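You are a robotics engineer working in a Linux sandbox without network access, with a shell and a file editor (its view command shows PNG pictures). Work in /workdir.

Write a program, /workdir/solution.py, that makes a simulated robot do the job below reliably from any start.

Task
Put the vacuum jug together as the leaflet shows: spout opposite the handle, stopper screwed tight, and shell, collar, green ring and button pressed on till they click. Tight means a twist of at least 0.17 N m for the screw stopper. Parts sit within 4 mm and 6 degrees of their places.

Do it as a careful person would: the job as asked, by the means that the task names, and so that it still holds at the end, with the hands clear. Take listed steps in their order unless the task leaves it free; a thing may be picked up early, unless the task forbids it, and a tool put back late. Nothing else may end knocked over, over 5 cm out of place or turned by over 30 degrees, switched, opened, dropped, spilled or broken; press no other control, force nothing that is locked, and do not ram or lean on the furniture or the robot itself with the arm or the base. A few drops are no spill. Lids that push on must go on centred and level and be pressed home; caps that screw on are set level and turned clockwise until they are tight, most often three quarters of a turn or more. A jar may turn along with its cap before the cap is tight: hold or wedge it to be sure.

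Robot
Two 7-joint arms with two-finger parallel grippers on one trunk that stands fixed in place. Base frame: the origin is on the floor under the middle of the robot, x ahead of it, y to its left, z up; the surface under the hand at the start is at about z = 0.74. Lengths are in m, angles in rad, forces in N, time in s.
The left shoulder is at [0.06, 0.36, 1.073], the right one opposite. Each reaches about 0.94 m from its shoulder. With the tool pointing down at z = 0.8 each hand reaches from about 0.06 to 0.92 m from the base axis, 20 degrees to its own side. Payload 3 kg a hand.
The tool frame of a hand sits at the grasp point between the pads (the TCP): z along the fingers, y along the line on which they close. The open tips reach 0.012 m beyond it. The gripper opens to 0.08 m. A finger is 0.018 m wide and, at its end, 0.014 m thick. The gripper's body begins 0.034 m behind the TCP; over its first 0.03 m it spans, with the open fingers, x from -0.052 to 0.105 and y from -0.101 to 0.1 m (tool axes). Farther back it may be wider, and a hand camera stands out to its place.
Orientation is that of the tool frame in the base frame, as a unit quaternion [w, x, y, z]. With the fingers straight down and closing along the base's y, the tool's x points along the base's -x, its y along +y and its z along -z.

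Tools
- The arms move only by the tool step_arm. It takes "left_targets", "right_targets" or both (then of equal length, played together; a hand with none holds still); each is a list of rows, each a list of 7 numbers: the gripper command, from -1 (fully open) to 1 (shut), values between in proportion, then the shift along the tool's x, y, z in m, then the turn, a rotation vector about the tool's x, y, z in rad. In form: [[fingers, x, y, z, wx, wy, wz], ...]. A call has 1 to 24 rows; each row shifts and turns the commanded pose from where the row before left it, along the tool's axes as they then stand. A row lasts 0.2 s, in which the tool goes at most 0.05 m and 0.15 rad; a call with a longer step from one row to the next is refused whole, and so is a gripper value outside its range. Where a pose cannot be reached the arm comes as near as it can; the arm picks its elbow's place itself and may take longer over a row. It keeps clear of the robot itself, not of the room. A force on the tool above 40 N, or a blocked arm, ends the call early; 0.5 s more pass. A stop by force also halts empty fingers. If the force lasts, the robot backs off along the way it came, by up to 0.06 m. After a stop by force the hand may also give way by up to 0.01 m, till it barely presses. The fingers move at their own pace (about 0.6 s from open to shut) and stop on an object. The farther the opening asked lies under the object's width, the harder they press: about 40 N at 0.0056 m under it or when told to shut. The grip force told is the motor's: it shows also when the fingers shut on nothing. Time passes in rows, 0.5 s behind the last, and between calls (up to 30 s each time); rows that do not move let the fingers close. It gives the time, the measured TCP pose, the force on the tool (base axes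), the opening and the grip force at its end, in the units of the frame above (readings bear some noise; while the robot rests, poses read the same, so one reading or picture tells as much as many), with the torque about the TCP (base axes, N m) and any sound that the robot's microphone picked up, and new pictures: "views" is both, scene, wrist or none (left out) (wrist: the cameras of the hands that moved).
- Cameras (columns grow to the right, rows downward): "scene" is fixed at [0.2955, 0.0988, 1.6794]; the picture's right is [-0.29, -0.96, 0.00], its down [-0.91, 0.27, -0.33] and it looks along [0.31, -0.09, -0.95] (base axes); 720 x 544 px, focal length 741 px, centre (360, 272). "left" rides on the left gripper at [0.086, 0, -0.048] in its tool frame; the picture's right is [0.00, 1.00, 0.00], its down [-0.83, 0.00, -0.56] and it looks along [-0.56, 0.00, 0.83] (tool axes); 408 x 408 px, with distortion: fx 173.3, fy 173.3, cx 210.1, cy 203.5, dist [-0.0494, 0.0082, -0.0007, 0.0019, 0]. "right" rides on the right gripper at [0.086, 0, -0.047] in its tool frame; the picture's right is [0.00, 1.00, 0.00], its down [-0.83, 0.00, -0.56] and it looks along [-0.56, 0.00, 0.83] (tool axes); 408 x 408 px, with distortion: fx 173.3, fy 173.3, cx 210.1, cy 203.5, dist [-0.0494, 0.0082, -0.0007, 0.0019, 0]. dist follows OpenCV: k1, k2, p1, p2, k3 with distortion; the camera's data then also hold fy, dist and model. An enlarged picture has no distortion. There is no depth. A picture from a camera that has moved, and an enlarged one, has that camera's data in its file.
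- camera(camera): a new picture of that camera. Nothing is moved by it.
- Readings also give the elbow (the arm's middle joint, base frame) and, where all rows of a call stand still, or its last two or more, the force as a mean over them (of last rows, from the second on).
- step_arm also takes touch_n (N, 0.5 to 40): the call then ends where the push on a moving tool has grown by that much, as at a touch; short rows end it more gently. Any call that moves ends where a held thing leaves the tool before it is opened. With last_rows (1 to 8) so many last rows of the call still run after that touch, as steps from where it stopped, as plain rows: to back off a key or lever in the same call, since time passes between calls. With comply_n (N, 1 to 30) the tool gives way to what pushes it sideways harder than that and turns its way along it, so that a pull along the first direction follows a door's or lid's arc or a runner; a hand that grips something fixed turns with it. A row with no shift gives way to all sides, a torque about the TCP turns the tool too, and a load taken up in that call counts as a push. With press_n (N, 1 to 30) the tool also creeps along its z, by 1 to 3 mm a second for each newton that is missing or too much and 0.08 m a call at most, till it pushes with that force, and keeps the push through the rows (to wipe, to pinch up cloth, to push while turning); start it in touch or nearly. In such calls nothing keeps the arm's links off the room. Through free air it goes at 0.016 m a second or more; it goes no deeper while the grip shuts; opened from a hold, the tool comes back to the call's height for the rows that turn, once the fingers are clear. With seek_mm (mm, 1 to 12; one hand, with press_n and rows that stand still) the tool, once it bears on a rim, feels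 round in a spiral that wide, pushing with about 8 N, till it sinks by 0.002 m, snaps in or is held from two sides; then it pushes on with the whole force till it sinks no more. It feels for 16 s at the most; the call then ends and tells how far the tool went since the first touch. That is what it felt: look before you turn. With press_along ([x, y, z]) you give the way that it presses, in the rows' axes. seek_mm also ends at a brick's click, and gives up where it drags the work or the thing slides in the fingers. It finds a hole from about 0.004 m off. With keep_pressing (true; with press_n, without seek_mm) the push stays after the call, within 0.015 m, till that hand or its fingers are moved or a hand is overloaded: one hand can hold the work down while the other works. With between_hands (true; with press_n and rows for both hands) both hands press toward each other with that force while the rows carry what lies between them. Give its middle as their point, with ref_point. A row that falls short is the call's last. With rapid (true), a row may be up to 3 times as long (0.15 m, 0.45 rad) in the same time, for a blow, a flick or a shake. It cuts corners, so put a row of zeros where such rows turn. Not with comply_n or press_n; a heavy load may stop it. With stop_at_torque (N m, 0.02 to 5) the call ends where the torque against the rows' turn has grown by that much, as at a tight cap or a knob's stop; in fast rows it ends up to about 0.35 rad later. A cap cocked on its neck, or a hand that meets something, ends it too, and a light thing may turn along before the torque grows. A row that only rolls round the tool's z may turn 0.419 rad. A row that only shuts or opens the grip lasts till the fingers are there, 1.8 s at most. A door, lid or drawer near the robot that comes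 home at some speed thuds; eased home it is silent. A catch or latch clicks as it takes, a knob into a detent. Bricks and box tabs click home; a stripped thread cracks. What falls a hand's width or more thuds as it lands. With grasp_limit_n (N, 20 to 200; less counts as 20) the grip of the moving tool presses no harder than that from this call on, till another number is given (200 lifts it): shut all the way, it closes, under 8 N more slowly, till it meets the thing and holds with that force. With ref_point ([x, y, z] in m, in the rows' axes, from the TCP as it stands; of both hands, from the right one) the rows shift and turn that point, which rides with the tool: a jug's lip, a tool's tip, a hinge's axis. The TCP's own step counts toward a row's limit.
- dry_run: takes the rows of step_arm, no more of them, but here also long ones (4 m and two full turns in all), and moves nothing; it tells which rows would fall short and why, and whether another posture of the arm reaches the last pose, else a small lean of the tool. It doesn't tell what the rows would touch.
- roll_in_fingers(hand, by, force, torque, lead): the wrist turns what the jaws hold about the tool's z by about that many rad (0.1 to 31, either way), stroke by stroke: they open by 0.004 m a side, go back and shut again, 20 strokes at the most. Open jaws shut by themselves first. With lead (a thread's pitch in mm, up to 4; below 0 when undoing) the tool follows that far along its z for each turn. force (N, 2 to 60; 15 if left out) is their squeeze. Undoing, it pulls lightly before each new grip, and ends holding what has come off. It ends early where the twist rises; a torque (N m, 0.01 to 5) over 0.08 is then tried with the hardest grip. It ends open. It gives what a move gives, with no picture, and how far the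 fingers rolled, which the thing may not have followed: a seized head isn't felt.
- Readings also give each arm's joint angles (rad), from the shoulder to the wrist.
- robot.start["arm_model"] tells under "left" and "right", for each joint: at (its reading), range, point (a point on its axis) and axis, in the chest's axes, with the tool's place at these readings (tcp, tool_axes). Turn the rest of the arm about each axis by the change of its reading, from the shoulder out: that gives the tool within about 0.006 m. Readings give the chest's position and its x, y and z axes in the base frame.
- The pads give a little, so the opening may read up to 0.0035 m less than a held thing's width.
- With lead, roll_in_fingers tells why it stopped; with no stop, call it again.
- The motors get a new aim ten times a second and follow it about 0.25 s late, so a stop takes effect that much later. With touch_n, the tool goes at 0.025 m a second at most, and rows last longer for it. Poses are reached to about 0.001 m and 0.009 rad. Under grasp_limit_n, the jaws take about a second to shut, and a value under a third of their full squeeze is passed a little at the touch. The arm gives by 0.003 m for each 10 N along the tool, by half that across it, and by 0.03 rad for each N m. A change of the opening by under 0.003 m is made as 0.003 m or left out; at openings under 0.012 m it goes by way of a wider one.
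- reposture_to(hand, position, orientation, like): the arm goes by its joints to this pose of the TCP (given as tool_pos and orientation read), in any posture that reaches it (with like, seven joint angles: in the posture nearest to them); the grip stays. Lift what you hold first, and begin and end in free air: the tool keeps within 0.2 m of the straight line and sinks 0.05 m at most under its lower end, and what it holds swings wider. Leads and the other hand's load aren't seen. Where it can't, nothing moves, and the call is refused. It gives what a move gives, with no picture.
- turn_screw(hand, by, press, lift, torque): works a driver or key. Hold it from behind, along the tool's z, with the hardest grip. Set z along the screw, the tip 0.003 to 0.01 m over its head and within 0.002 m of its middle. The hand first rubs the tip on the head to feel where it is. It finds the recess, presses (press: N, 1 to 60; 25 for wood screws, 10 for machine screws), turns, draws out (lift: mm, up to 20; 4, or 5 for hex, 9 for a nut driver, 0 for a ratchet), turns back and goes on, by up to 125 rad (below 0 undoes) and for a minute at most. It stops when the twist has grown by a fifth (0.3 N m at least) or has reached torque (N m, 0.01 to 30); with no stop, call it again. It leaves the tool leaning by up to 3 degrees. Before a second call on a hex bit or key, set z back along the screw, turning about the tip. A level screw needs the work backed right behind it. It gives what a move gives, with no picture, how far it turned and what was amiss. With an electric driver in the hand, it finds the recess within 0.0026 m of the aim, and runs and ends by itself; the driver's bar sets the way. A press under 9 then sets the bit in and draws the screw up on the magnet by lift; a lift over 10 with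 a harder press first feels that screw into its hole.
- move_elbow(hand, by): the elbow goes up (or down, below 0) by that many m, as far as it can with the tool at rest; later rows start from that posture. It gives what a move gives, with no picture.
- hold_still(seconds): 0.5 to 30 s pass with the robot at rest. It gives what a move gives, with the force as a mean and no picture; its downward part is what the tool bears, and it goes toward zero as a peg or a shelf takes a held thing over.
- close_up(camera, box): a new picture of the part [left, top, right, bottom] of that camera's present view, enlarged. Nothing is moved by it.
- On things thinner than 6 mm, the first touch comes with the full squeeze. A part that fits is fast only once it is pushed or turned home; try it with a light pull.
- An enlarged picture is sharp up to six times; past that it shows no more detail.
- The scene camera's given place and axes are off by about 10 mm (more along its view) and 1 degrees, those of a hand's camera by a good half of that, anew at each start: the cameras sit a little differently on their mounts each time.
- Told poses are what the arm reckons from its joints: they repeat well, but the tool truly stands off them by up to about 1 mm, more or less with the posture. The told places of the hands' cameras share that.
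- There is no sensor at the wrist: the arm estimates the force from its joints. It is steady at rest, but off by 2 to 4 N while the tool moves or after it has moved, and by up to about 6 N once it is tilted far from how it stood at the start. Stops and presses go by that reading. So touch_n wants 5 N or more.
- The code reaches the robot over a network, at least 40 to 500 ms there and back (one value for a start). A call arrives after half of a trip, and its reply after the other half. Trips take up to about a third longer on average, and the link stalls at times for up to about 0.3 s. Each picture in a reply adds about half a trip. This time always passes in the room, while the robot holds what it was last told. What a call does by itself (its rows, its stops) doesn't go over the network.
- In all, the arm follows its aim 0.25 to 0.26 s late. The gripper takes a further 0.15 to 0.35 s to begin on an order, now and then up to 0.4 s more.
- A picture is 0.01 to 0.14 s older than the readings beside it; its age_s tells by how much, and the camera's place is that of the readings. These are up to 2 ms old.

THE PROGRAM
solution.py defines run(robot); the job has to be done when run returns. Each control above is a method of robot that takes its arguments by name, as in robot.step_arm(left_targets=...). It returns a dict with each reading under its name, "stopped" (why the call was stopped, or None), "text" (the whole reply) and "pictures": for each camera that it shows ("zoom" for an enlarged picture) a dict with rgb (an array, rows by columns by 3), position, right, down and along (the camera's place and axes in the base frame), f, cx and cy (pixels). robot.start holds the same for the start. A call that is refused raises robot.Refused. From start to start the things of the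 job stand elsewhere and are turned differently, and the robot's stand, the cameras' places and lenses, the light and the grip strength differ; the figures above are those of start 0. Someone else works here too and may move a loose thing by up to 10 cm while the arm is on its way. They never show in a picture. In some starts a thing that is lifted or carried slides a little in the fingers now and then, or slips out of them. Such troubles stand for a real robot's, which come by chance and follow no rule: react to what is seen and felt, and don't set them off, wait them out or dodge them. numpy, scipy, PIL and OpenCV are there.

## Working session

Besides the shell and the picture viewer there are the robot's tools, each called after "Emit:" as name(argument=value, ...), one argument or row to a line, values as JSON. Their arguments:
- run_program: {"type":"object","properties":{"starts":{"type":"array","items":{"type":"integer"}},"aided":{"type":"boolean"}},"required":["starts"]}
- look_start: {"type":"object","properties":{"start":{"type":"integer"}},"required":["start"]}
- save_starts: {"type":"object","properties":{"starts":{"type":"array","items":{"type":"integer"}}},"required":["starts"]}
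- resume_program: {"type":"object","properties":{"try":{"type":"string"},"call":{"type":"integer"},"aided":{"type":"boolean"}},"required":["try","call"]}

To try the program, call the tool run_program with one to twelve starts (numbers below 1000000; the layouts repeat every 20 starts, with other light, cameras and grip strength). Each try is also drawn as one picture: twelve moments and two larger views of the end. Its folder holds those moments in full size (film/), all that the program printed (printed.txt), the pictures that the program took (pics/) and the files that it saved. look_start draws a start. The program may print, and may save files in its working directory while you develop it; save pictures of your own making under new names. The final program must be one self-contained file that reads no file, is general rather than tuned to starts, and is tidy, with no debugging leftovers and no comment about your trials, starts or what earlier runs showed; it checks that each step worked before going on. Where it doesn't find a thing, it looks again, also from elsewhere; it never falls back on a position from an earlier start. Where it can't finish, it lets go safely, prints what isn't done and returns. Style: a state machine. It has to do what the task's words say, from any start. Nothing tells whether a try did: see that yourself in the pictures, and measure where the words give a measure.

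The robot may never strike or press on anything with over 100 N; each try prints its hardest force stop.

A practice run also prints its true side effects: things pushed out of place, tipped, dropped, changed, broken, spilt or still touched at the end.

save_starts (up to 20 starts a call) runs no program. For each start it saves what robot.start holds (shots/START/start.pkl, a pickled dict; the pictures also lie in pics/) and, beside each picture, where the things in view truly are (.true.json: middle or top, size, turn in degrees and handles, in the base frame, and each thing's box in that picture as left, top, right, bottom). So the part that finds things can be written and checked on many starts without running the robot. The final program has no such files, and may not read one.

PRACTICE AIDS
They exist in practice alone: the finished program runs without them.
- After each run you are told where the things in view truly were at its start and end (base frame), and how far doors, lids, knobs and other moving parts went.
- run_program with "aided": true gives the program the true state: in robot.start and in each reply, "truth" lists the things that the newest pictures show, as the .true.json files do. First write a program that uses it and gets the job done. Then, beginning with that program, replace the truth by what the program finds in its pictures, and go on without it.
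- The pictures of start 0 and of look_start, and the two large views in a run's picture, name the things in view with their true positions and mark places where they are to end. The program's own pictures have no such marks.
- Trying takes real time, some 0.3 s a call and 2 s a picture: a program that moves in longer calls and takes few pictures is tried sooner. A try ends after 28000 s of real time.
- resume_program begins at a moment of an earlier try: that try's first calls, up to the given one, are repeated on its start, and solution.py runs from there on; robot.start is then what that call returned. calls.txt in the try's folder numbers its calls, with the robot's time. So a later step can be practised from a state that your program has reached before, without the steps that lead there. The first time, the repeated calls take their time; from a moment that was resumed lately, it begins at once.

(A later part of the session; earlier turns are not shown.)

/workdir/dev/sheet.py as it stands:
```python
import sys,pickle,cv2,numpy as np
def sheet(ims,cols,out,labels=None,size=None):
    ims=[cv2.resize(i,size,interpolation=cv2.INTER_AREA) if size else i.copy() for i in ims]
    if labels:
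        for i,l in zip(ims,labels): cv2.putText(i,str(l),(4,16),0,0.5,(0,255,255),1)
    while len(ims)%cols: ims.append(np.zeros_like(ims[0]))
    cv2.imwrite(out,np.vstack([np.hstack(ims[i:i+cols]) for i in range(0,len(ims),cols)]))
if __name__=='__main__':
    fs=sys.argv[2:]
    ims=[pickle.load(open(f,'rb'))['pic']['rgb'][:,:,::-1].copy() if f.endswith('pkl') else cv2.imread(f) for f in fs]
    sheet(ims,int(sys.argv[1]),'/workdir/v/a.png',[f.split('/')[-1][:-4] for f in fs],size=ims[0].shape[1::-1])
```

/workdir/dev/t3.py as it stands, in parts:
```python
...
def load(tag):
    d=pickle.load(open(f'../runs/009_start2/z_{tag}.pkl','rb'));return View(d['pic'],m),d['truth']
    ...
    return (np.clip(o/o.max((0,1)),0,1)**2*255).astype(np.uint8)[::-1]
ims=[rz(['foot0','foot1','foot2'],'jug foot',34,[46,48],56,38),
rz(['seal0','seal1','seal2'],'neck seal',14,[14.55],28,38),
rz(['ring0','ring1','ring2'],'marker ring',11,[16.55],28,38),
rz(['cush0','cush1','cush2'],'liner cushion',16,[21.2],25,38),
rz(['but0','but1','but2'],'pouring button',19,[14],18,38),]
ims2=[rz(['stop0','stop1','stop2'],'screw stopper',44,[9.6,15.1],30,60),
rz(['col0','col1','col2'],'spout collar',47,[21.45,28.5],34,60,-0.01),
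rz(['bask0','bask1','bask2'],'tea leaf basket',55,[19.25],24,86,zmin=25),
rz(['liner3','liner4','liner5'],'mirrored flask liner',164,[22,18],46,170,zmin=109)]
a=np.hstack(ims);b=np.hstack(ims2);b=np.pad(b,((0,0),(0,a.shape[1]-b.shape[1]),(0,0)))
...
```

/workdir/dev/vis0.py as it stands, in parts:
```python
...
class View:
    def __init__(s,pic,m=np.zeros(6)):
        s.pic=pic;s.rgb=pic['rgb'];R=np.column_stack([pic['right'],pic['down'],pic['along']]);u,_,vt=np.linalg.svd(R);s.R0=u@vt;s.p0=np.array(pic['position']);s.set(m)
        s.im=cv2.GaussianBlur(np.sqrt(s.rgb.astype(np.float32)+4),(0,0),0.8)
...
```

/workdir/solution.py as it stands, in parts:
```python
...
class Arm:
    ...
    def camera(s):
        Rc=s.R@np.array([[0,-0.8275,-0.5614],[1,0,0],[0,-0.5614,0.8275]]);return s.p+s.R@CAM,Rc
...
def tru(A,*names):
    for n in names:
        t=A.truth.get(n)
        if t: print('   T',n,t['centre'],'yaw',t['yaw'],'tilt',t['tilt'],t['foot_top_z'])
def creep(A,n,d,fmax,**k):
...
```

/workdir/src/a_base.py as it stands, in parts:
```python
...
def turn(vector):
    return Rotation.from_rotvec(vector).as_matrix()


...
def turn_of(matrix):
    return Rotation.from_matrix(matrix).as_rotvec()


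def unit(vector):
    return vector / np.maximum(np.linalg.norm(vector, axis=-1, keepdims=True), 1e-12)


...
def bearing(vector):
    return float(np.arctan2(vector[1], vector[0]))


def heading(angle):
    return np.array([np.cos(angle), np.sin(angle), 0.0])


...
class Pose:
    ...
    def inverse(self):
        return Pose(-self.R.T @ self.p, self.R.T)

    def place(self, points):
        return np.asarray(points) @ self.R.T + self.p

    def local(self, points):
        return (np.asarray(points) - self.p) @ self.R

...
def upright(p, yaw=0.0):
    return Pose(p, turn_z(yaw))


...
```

View /workdir/v/a.png

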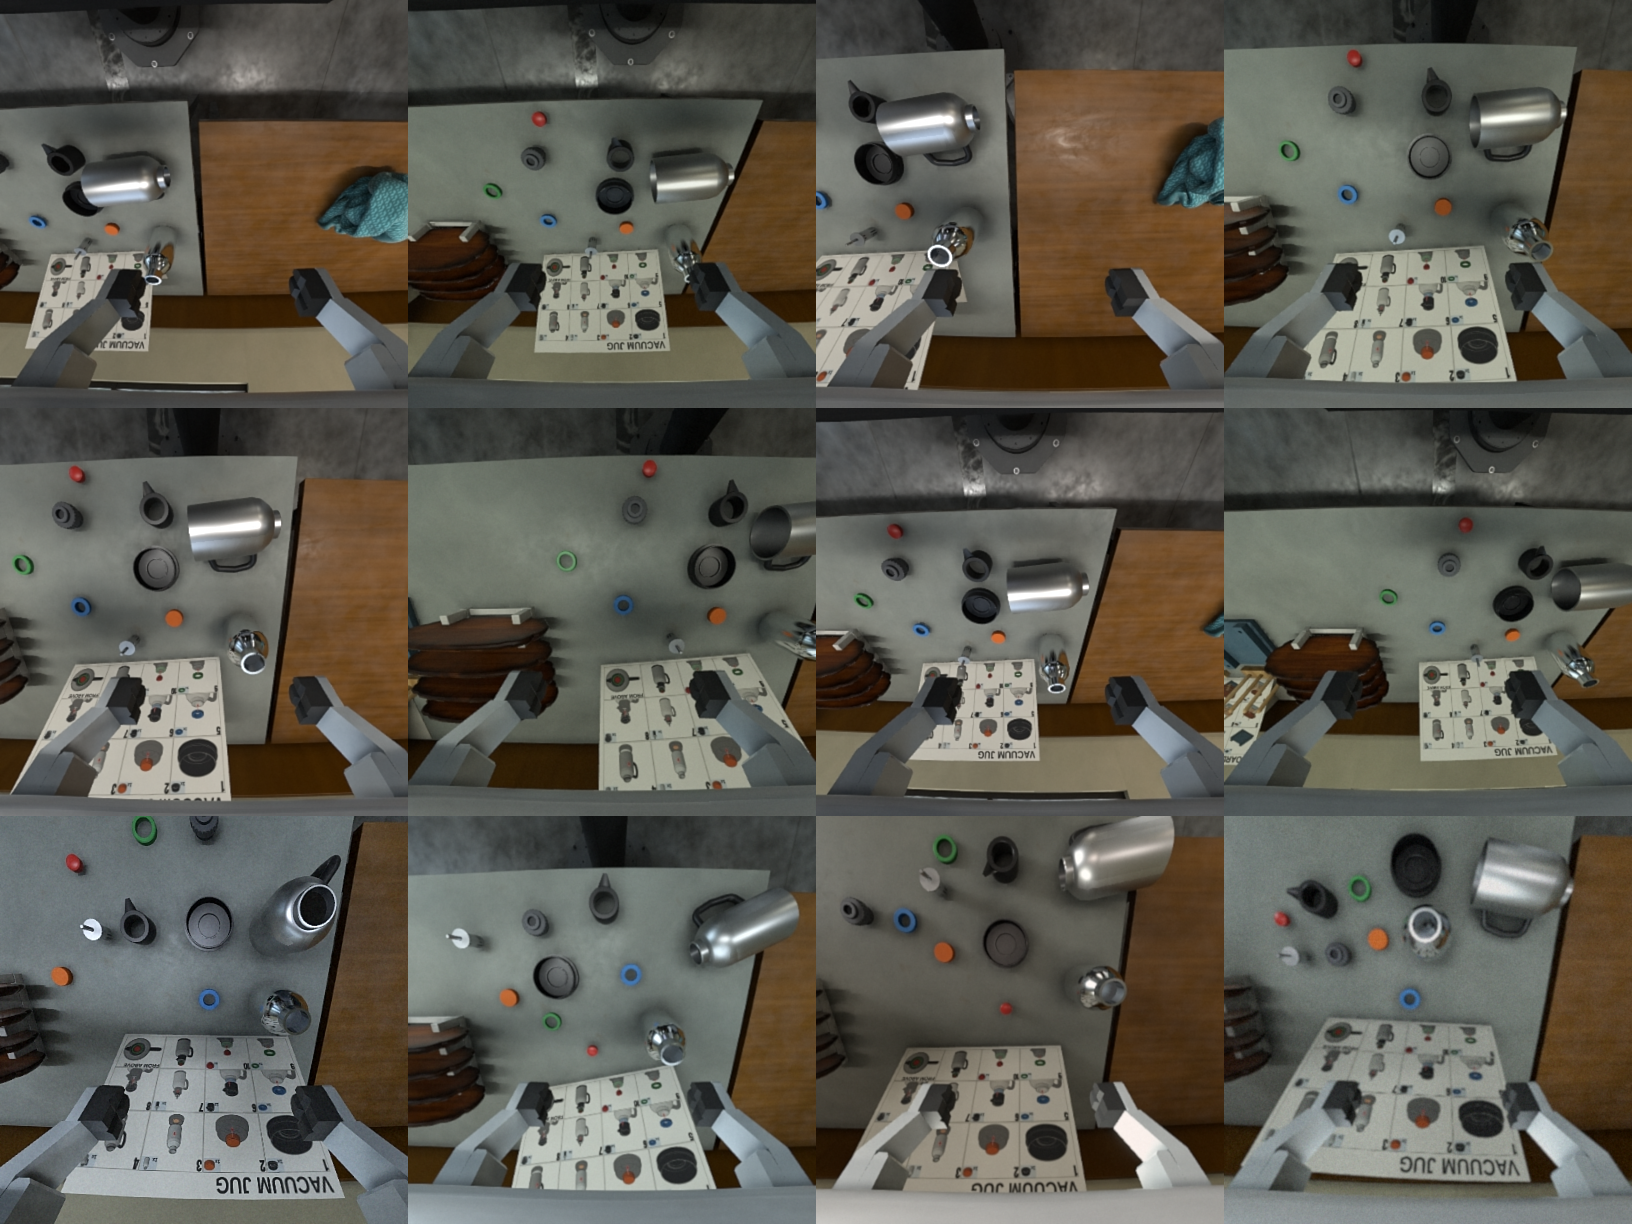

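```bash
cd /workdir/src; cat > b_shapes.py <<'E'

# ---------------------------------------------------------------- the parts

class Shape:
    """A solid of revolution, perhaps with a handle or a spout.

    outline: the closed section, anticlockwise in (radius, height).
    rims: the circles of the outline that show as edges.
    rods: (from, to, radius) of what stands out from the side; a bare edge has radius 0.
    """
    CELL = 0.25 * MM

    def __init__(self, outline, rims, rods=()):
        self.outline = np.array(outline) * MM
        self.rims = np.array(rims) * MM
        self.rods = [(np.array(a) * MM, np.array(b) * MM, r * MM) for a, b, r in rods]
        self.radius, self.height = self.outline.max(0)
        self.span = np.hypot(self.radius, self.height / 2)
        self.middle = self.height / 2 * UP
        solid = np.zeros((int(self.height / self.CELL) + 5, int(self.radius / self.CELL) + 4), np.uint8)
        cv2.fillPoly(solid, [np.round(self.outline / self.CELL + [0, 2]).astype(np.int32)], 1)
        self.solid = cv2.erode(solid, np.ones((3, 3), np.uint8)).astype(bool)
        around = np.array([heading(a) for a in np.arange(16) * np.pi / 8])
        self.hull = np.vstack([r * around + z * UP for r, z in self.outline])

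    def hidden(self, points, eye):
        steps = np.r_[0.6, 1.1, np.arange(1.8, 2 * self.span / MM, 1.3)] * MM
        rays = points[:, None] + unit(eye - points)[:, None] * steps[:, None]
        rows = np.clip(rays[..., 2] / self.CELL + 2.5, 0, self.solid.shape[0] - 1).astype(int)
        cols = np.hypot(rays[..., 0], rays[..., 1]) / self.CELL + 0.5
        return self.solid[rows, np.minimum(cols, self.solid.shape[1] - 1).astype(int)].any(1)

    def edges(self, eye, spacing, rods=False):
        """Points, tangents and edge numbers of what an eye (own frame) sees of the shape."""
        lines = []

        def add_line(a, b):
            count = int(np.linalg.norm(b - a) / spacing)
            share = (np.arange(count)[:, None] + 0.5) / max(count, 1)
            lines.append((a + share * (b - a), np.tile(unit(b - a), (count, 1))))

        for r, z in self.rims:
            angles = np.linspace(0, 2 * np.pi, max(8, int(2 * np.pi * r / spacing)), endpoint=False)
            c, s = np.cos(angles), np.sin(angles)
            lines.append((np.c_[r * c, r * s, z + 0 * c], np.c_[-s, c, 0 * c]))
        for (r0, z0), (r1, z1) in zip(self.outline, np.roll(self.outline, -1, 0)):
            if z1 - z0 < 4 * MM or r0 == r1 == 0:
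                continue
            cosine = (r0 + (r1 - r0) / (z1 - z0) * (eye[2] - z0)) / max(np.hypot(*eye[:2]), 1e-6)
            if abs(cosine) < 0.98:
                for side in (-1, 1):
                    out = heading(bearing(eye) + side * np.arccos(cosine))
                    add_line(*[r0 * out + z0 * UP, r1 * out + z1 * UP][::side])
        for a, b, r in self.rods if rods else ():
            out = r * unit(np.cross(b - a, eye - a))
            add_line(a + out, b + out)
            if r:
                add_line(b - out, a - out)
        points, tangents = (np.vstack(part) for part in zip(*lines))
        numbers = np.concatenate([np.full(len(line[0]), i) for i, line in enumerate(lines)])
        seen = ~self.hidden(points, eye)
        return points[seen], tangents[seen], numbers[seen]


HANDLE = [(-53, 0, 128), (-86, 0, 128), (-95, 0, 119), (-95, 0, 78), (-88, 0, 47), (-78, 0, 39), (-53, 0, 36)]
SPOUT = [(28, -13.5, 45.5), (50, -4.2, 45.5), (50, 4.2, 45.5), (28, 13.5, 45.5)]

SHAPES = {
    "foot": Shape(
        [(0, 0), (52.5, 0), (52.5, 17), (48, 17), (48, 32.8), (47.1, 34), (45.7, 34), (45.7, 5),
         (25.6, 5), (25.6, 11), (23.3, 11), (22.3, 10), (22.3, 5), (0, 5)],
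        [(52.5, 0), (52.5, 17), (47.1, 34), (45.7, 34), (25.6, 11), (23.3, 11), (22.3, 5)]),
    "cushion": Shape(
        [(0, 0), (20.8, 0), (21.6, 1), (21.6, 15), (20.8, 16), (0, 16)],
        [(21.6, 1), (21.6, 15), (20.8, 16)]),
    "liner": Shape(
        [(0, 0), (39, 0), (43, 5), (43, 115), (36, 131), (22, 142), (22, 164), (18, 164),
         (18, 140), (40, 112), (40, 6), (0, 6)],
        [(43, 5), (22, 142), (22, 164), (18, 164)]),
    "shell": Shape(
        [(52.5, 0), (52.5, 126), (45, 143), (26, 153), (26, 167), (25, 168), (22.8, 168),
         (22.8, 151), (42, 140), (48.5, 125), (48.5, 0)],
        [(52.5, 0), (48.5, 0), (26, 167), (25, 168), (22.8, 168)],
        [(a, b, 6.5) for a, b in zip(HANDLE, HANDLE[1:])]),
    "seal": Shape(
        [(14.5, 0), (17.3, 0), (17.3, 6), (24.6, 6), (24.6, 13), (23.7, 14), (14.5, 14)],
        [(24.6, 6), (24.6, 13), (23.7, 14), (14.5, 14)]),
    "collar": Shape(
        [(26.6, 0), (30, 0), (30, 45.5), (28.7, 47), (21.4, 47), (20.2, 45.9), (20.2, 22), (26.6, 22)],
        [(30, 0), (30, 45.5), (28.7, 47), (21.4, 47), (20.2, 45.9)],
        [(a, b, 0) for a, b in zip(SPOUT, SPOUT[1:])]),
    "basket": Shape(
        [(0, 0), (12, 0), (14, 2), (14, 50), (19.25, 50), (19.25, 53), (4, 53), (4, 81.5), (2.8, 83), (0, 83)],
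        [(14, 2), (19.25, 50), (19.25, 53), (2.8, 83)]),
    "stopper": Shape(
        [(7, 0), (18, 0), (19.2, 1.5), (19.2, 18.5), (25.2, 18.5), (25.2, 35), (24, 36), (16, 36),
         (16, 43), (15.1, 44), (9.55, 44), (9.55, 34), (0, 34), (0, 20), (7, 20)],
        [(19.2, 1.5), (25.2, 18.5), (24, 36), (16, 36), (16, 43), (15.1, 44), (9.55, 44)]),
    "ring": Shape(
        [(16.5, 0), (23.5, 0), (23.5, 9.5), (22.1, 11), (16.5, 11)],
        [(23.5, 0), (16.5, 0), (23.5, 9.5), (22.1, 11), (16.5, 11)]),
    "button": Shape(
        [(0, 0), (8, 0), (9, 1.2), (9, 9.2), (14, 9.2), (14, 19), (8, 21), (0, 21.6)],
        [(14, 9.2), (14, 19)]),
}

E
cat > c_view.py <<'E'

# ---------------------------------------------------------------- pictures

def box_corners(xs, ys, zs):
    return np.array(list(itertools.product(xs, ys, zs)))


class View:
    """A picture of a hand camera. Its pose follows the camera's calibration."""
    BINS = 8

    def __init__(self, picture, camera, opening):
        self.camera = camera
        self.rgb = picture["rgb"]
        axes = np.column_stack([picture["right"], picture["down"], picture["along"]])
        self.told = Pose(picture["position"], Rotation.from_matrix(axes).as_matrix())
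        self.f = picture["f"]
        self.centre = np.array([picture["cx"], picture["cy"]])
        self.dist = np.array(picture.get("dist", np.zeros(5)))
        self.tone = cv2.GaussianBlur(np.sqrt(self.rgb.astype(np.float32) + 6), (0, 0), 0.8)
        self.slope = [cv2.Sobel(self.tone, -1, 1, 0) / 8, cv2.Sobel(self.tone, -1, 0, 1) / 8]
        self.faint = 0.06 + 2.0 * float(np.percentile(np.linalg.norm(self.slope[0], axis=2), 40))
        self.maps = {}
        self.clear = np.ones(self.rgb.shape[:2], np.uint8)
        self.clear[[0, 1, -2, -1], :] = self.clear[:, [0, 1, -2, -1]] = 0
        self.hide_gripper(opening)

    @property
    def pose(self):
        return self.told @ self.camera.fix

    @property
    def tool(self):
        return self.told @ self.camera.mount.inverse()

    def project(self, points, pose=None):
        v = (pose or self.pose).local(points)
        xy = v[..., :2] / np.maximum(v[..., 2:], 1e-3)
        if self.dist.any():
            k1, k2, p1, p2, _ = self.dist
            x, y = xy[..., 0], xy[..., 1]
            r2 = np.minimum(x * x + y * y, 4.0)
            gain = 1 + r2 * (k1 + k2 * r2) + 2 * (p1 * y + p2 * x)
            xy = np.stack([x * gain + p2 * r2, y * gain + p1 * r2], -1)
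        return xy * self.f + self.centre

    def on_plane(self, pixels, z):
        """Where the rays through these pixels meet the level plane at height z."""
        xy = (np.asarray(pixels, float).reshape(-1, 1, 2) - self.centre) / self.f
        xy = cv2.undistortPoints(xy, np.eye(3), self.dist)[:, 0]
        pose = self.pose
        rays = np.c_[xy, np.ones(len(xy))] @ pose.R.T
        return pose.p + rays * ((z - pose.p[2]) / np.minimum(rays[:, 2:], -1e-3))

    def pixel_size(self, point):
        return max(self.pose.local(point)[2], 0.01) / self.f

    def index(self, pixels):
        """Row and column of each pixel; what lies outside falls on the masked border."""
        rows, cols = self.clear.shape
        return (np.clip(pixels[..., 1] + 0.5, 0, rows - 1).astype(np.int32),
                np.clip(pixels[..., 0] + 0.5, 0, cols - 1).astype(np.int32))

    def hide(self, points):
        """Leaves out of all matching what the convex body with these points covers."""
        pixels = np.clip(self.project(points), -4000, 4000).astype(np.int32)
        hull = cv2.convexHull(pixels)
        cv2.fillConvexPoly(self.clear, hull, 0)
        cv2.polylines(self.clear, [hull], True, 0, 5)

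    def hide_gripper(self, opening):
        tool, half = self.tool, opening / 2
        for side in (-1, 1):
            tip = box_corners([-0.0095, 0.0095], [half, half + 0.016], [-0.008, 0.0125])
            root = box_corners([-0.011, 0.011], [half + 0.008, half + 0.028], [-0.036])
            self.hide(tool.place(tip * [1, side, 1]))
            self.hide(tool.place(np.vstack([tip[::2], root]) * [1, side, 1]))
        self.hide(tool.place(box_corners([-0.02, 0.022], [-0.1, 0.1], [-0.033, -0.06])))

    def edge_map(self, slack):
        """How plainly an edge of each direction passes within slack pixels of each pixel."""
        slack = int(round(slack))
        if slack not in self.maps:
            angles = np.arange(self.BINS) * np.pi / self.BINS
            across = [np.linalg.norm(np.cos(a) * self.slope[1] - np.sin(a) * self.slope[0], axis=2) for a in angles]
            disc = cv2.getStructuringElement(cv2.MORPH_ELLIPSE, (2 * (slack // 2) + 1,) * 2)
            layers = []
            for k, strength in enumerate(across):
                excess = np.maximum(strength - across[(k + self.BINS // 2) % self.BINS] - 0.3 * self.faint, 0)
                layer = cv2.dilate(excess / (excess + 1.5 * self.faint), disc)
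                layers.append(cv2.GaussianBlur(layer, (0, 0), 0.3 + 0.4 * slack))
            self.maps[slack] = (np.array(layers) * 255).astype(np.uint8)
        return self.maps[slack]

    def edges_of(self, shape, pose, pixels_apart, rods=False):
        """The shape's edges in the base frame, with their pixels and directions in the picture."""
        spacing = max(pixels_apart * self.pixel_size(pose.place(shape.middle)), 0.8 * MM)
        points, tangents, numbers = shape.edges(pose.local(self.pose.p), spacing, rods)
        pixels = self.project(pose.place(points))
        along = unit(self.project(pose.place(points + 0.1 * MM * tangents)) - pixels)
        return pose.place(points), pixels, along, numbers

    def agreement(self, shape, pose, shifts, step, pixels_apart, rods=False):
        """For each shift of the shape: how well its edges show, and how much of it is in view."""
        points, _, along, _ = self.edges_of(shape, pose, pixels_apart, rods)
        bins = np.round(np.arctan2(along[:, 1], along[:, 0]) * self.BINS / np.pi).astype(int) % self.BINS
        rows, cols = self.index(self.project(points + shifts[:, None]))
        clear = self.clear[rows, cols]
        shown = self.edge_map(step / self.pixel_size(pose.place(shape.middle)))[bins, rows, cols]
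        count = clear.sum(1)
        return (shown * clear).sum(1) / 255 / np.maximum(count, 1), count / max(len(points), 1)

    def nearest_edges(self, pixels, along, reach):
        """Distance to the likeliest edge across each model point, and how plain that edge is."""
        normals = along[:, ::-1] * [1, -1]
        offsets = np.arange(-2 * reach - 2, 2 * reach + 2.1, 0.5)
        band = 0
        for slide in (-2, 0, 2):
            at = (pixels + slide * along)[:, None] + offsets[:, None] * normals[:, None]
            band = band + cv2.remap(self.tone, at.astype(np.float32), None, cv2.INTER_CUBIC,
                                    borderMode=cv2.BORDER_REPLICATE) / 3
        slope = np.linalg.norm(np.gradient(band, 0.5, axis=1), axis=2)
        left, mid, right = slope[:, :-2], slope[:, 1:-1], slope[:, 2:]
        plain = mid / (mid + self.faint) * ((mid >= left) & (mid > right) & (mid > 0.5 * self.faint))
        best = (plain ** 2 * np.exp(-0.5 * (offsets[1:-1] / reach) ** 2)).argmax(1)
        at = np.arange(len(best)), best
        bend = np.minimum(left[at] - 2 * mid[at] + right[at], -1e-9)
        return normals, offsets[1:-1][best] + 0.25 * np.clip((left[at] - right[at]) / bend, -2, 2), plain[at]


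def grid(step, reach_x, reach_y, reach_z=0.0):
    axes = [np.arange(-int(r / step + 0.5), int(r / step + 0.5) + 1) * step for r in (reach_x, reach_y, reach_z)]
    return np.stack(np.meshgrid(*axes, indexing="ij"), -1).reshape(-1, 3)


def agreement(views, shape, pose, shifts, step, pixels_apart, rods=False):
    """Agreement over several views; a shape that is hardly in view counts for little."""
    total, weight = 0, 0.1 * len(views)
    for view in views:
        shown, share = view.agreement(shape, pose, shifts, step, pixels_apart, rods)
        total, weight = total + shown * share, weight + share
    return total / weight


def best_match(views, shape, poses, shifts, step, pixels_apart=6, rods=False):
    scores = [agreement(views, shape, pose, shifts, step, pixels_apart, rods) for pose in poses]
    i, j = np.unravel_index(np.argmax(scores), (len(poses), len(shifts)))
    return Pose(poses[i].p + shifts[j], poses[i].R), scores[i][j]


def fit(views, shape, start, doubt, prior=None, rods=False):
    """Fits the shape's edges to the views and tells what share of them is really there.

    doubt: how far the pose may be from the prior, along and about the base axes.
    Every edge may lie a little wider or narrower than the model has it.
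    """
    pose, prior = start, prior or start
    stiffness = 1 / np.maximum(doubt, 1e-6)
    for reach in (3.0, 2.0, 1.5, 1.2):
        slopes, gaps, plain, groups, slop = [], [], [], [], []
        for view in views:
            points, pixels, along, numbers = view.edges_of(shape, pose, 5, rods)
            keep = view.clear[view.index(pixels)] > 0
            if keep.sum() < 10:
                continue
            points, pixels, along = points[keep], pixels[keep], along[keep]
            normals, gap, strength = view.nearest_edges(pixels, along, reach)
            moves = [np.tile(axis, (len(points), 1)) for axis in np.eye(3)]
            moves += [np.cross(axis, points - pose.p) for axis in np.eye(3)]
            slopes.append(np.array([((view.project(points + 1e-5 * move) - pixels) * normals).sum(1) / 1e-5
                                    for move in moves]).T)
            gaps.append(gap)
            plain.append(strength)
            _, group = np.unique(numbers[keep], return_inverse=True)
            groups.append(group + len(slop))
            slop += [0.2 + 0.05 * MM / view.pixel_size(pose.p)] * (group.max() + 1)
        if not gaps:
            return start, 0.0
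        gaps, plain = np.concatenate(gaps), np.concatenate(plain)
        design = np.hstack([np.vstack(slopes), np.eye(len(slop))[np.concatenate(groups)]])
        ridge = np.r_[stiffness, 1 / np.array(slop)] ** 2
        wanted = np.r_[prior.p - pose.p, turn_of(prior.R @ pose.R.T), np.zeros(len(slop))]
        left = gaps
        for scale in (reach, reach / 2, 0.6, 0.6):
            weight = plain ** 2 / (1 + (left / scale) ** 2) ** 2 / 0.6 ** 2
            change = np.linalg.solve(design.T @ (design * weight[:, None]) + np.diag(ridge),
                                     design.T @ (weight * gaps) + ridge * wanted)
            left = gaps - design @ change
        pose = Pose(pose.p + change[:3], turn(change[3:6]) @ pose.R)
    return pose, float(np.mean((plain > 0.45) * np.exp(-(left / 0.9) ** 2)))

E
cat > ../dev/harness.py <<'E'
import sys,glob,pickle,json,os,time,re
import numpy as np,cv2
np.set_printoptions(suppress=True,precision=3,linewidth=170)
def source(upto='z'):
    return '\n'.join(open(f).read().rstrip('\n')+'\n' for f in sorted(glob.glob('/workdir/src/[a-z]_*.py')) if os.path.basename(f)[0]<=upto)
exec(compile(source(),'solution.py','exec'))
from sheet import sheet
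NAMES={'jug foot':'foot','liner cushion':'cushion','mirrored flask liner':'liner','neck seal':'seal','tea leaf basket':'basket','steel jug shell':'shell','spout collar':'collar','screw stopper':'stopper','marker ring':'ring','pouring button':'button'}
LONG={v:k for k,v in NAMES.items()}
class Cam:
    def __init__(s,m=np.zeros(6),hand='left'):
        s.fix=Pose(m[:3],turn(m[3:6]))
        s.mount=Pose([0.0856,0,-0.0483] if hand=='left' else [0.0853,0,-0.0463],np.array([[0,-0.8272,-0.5619],[1,0,0],[0,-0.5619,0.8272]]))
def true_pose(name,t):
    a=np.radians(t['yaw']);c=np.array(t['centre'])
    if name=='shell' and t['tilt']>45:
        ax=heading(a-np.pi/2);h=-heading(a)*np.cos(0.49)-UP*np.sin(0.49);mid=c-0.0245*h;mid[2]=0.7925
        return Pose(mid-0.084*ax,np.column_stack([-h,np.cross(ax,-h),ax]))
    c=c+heading(a)*{'shell':0.0245,'collar':-0.01}.get(name,0);c[2]=t['foot_top_z'][0]
    return upright(c,a)
def overlay(view,shape,pose,img=None,col=(0,255,255),k=2,rods=True,apart=5):
    if img is None: img=cv2.resize(view.rgb[:,:,::-1],None,fx=k,fy=k,interpolation=cv2.INTER_CUBIC)
    _,px,_,_=view.edges_of(shape,pose,apart,rods)
    for u,c in zip(px,view.clear[view.index(px)]):
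        q=np.round((u+0.5)*k-0.5).astype(int)
        if 0<=q[0]<img.shape[1] and 0<=q[1]<img.shape[0]: img[q[1]:q[1]+2,q[0]:q[0]+2]=col if c else (255,0,255)
    return img
E
cat > ../dev/t4.py <<'E'
from harness import *
cam=Cam(np.load('m008.npy')[:6]);ims=[];lab=[]
for tag,name in [('foot','foot'),('seal','seal'),('cush','cushion'),('stop','stopper'),('ring','ring'),('col','collar'),('bask','basket'),('but','button'),('liner','liner'),('shell','shell')]:
    for f in sorted(glob.glob(f'../runs/009_start2/z_{tag}?.pkl')):
        d=pickle.load(open(f,'rb'));v=View(d['pic'],cam,0.08);tp=true_pose(name,d['truth'][LONG[name]]);S=SHAPES[name];t=time.time()
        p,s0=best_match([v],S,[tp],grid(0.8*MM,0.012,0.012),0.8*MM)
        p,s1=best_match([v],S,[p],grid(0.2*MM,0.001,0.001),0.2*MM)
        p,q=fit([v],S,p,[.01,.01,.001,0,0,0.03 if name=='shell' else 0])
        print(f[-10:-4],((p.p-tp.p)*1e3).round(2),'%.2f %.2f q=%.2f faint %.2f %.2fs'%(s0,s1,q,v.faint,time.time()-t))
        if f[-10:-4] in sys.argv[1:] or f.split('z_')[-1][:-4] in sys.argv[1:]: ims.append(overlay(v,S,p));lab.append(f[-10:-4])
sheet(ims,2,'../v/a.png',lab)
E
cd ../dev; python3 t4.py foot1 liner2 shell6 shell3
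```

```text
_foot0 [0.22 0.21 0.78] 0.61 0.57 q=0.89 faint 0.15 0.17s
_foot1 [0.5  0.44 0.74] 0.65 0.58 q=0.77 faint 0.16 0.14s
_foot2 [ 1.6  -0.64  0.26] 0.70 0.62 q=0.69 faint 0.14 0.13s
_seal0 [0.57 0.58 0.13] 0.71 0.72 q=0.82 faint 0.12 0.08s
_seal1 [0.98 0.89 0.49] 0.66 0.67 q=0.86 faint 0.12 0.09s
_seal2 [2.17 0.11 0.09] 0.74 0.73 q=0.90 faint 0.12 0.08s
_cush0 [0.49 0.37 0.41] 0.74 0.75 q=0.93 faint 0.12 0.07s
_cush1 [0.77 0.44 0.56] 0.70 0.69 q=0.81 faint 0.12 0.08s
_cush2 [1.74 1.02 0.36] 0.73 0.70 q=0.81 faint 0.12 0.08s
_stop0 [1.06 0.22 0.79] 0.50 0.45 q=0.82 faint 0.12 0.09s
_stop1 [1.27 0.34 0.71] 0.53 0.47 q=0.72 faint 0.13 0.11s
_stop2 [ 1.84 -1.    0.37] 0.61 0.53 q=0.80 faint 0.12 0.09s
_ring0 [0.6  0.55 0.11] 0.63 0.64 q=0.89 faint 0.12 0.09s
_ring1 [1.   0.69 0.52] 0.61 0.65 q=0.86 faint 0.12 0.09s
_ring2 [ 2.56 -1.43  0.54] 0.75 0.72 q=0.89 faint 0.11 0.09s
z_col0 [ 0.7   0.43 -0.26] 0.68 0.63 q=0.92 faint 0.13 0.10s
z_col1 [ 1.36  0.27 -0.92] 0.62 0.58 q=0.76 faint 0.14 0.11s
z_col2 [ 3.22 -2.09 -0.62] 0.70 0.63 q=0.74 faint 0.13 0.09s
_bask0 [ 1.51 -0.17 -0.95] 0.69 0.66 q=0.79 faint 0.12 0.08s
_bask1 [0.99 0.58 0.81] 0.62 0.58 q=0.81 faint 0.12 0.09s
_bask2 [1.54 0.53 1.23] 0.59 0.50 q=0.75 faint 0.13 0.08s
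z_but0 [ 0.2   1.03 -0.1 ] 0.70 0.72 q=0.88 faint 0.12 0.07s
z_but1 [ 0.68  0.99 -0.03] 0.69 0.71 q=0.91 faint 0.12 0.09s
z_but2 [ 2.55  0.27 -0.04] 0.70 0.66 q=0.74 faint 0.13 0.07s
liner0 [ 0.98  0.42 -0.17] 0.69 0.69 q=0.90 faint 0.13 0.07s
liner1 [1.28 0.62 0.71] 0.64 0.59 q=0.76 faint 0.14 0.08s
liner2 [ 3.76 -0.73  1.02] 0.67 0.58 q=0.68 faint 0.14 0.09s
liner3 [1.09 0.44 0.  ] 0.67 0.66 q=0.85 faint 0.13 0.08s
liner4 [1.57 0.46 0.41] 0.66 0.65 q=0.80 faint 0.13 0.12s
liner5 [ 6.56 -2.34  0.22] 0.68 0.62 q=0.69 faint 0.15 0.09s
shell0 [0.73 0.13 0.94] 0.48 0.42 q=0.66 faint 0.16 0.09s
shell1 [0.6  0.86 1.43] 0.48 0.52 q=0.75 faint 0.16 0.09s
shell2 [ 0.96 -0.15  0.74] 0.59 0.63 q=0.90 faint 0.17 0.09s
shell3 [0.53 0.5  0.81] 0.48 0.53 q=0.86 faint 0.16 0.09s
shell4 [0.44 0.06 0.88] 0.46 0.51 q=0.76 faint 0.16 0.09s
shell5 [ 1.02 -0.2   0.8 ] 0.55 0.51 q=0.71 faint 0.15 0.09s
shell6 [0.6  0.43 0.54] 0.45 0.50 q=0.73 faint 0.14 0.08s
```

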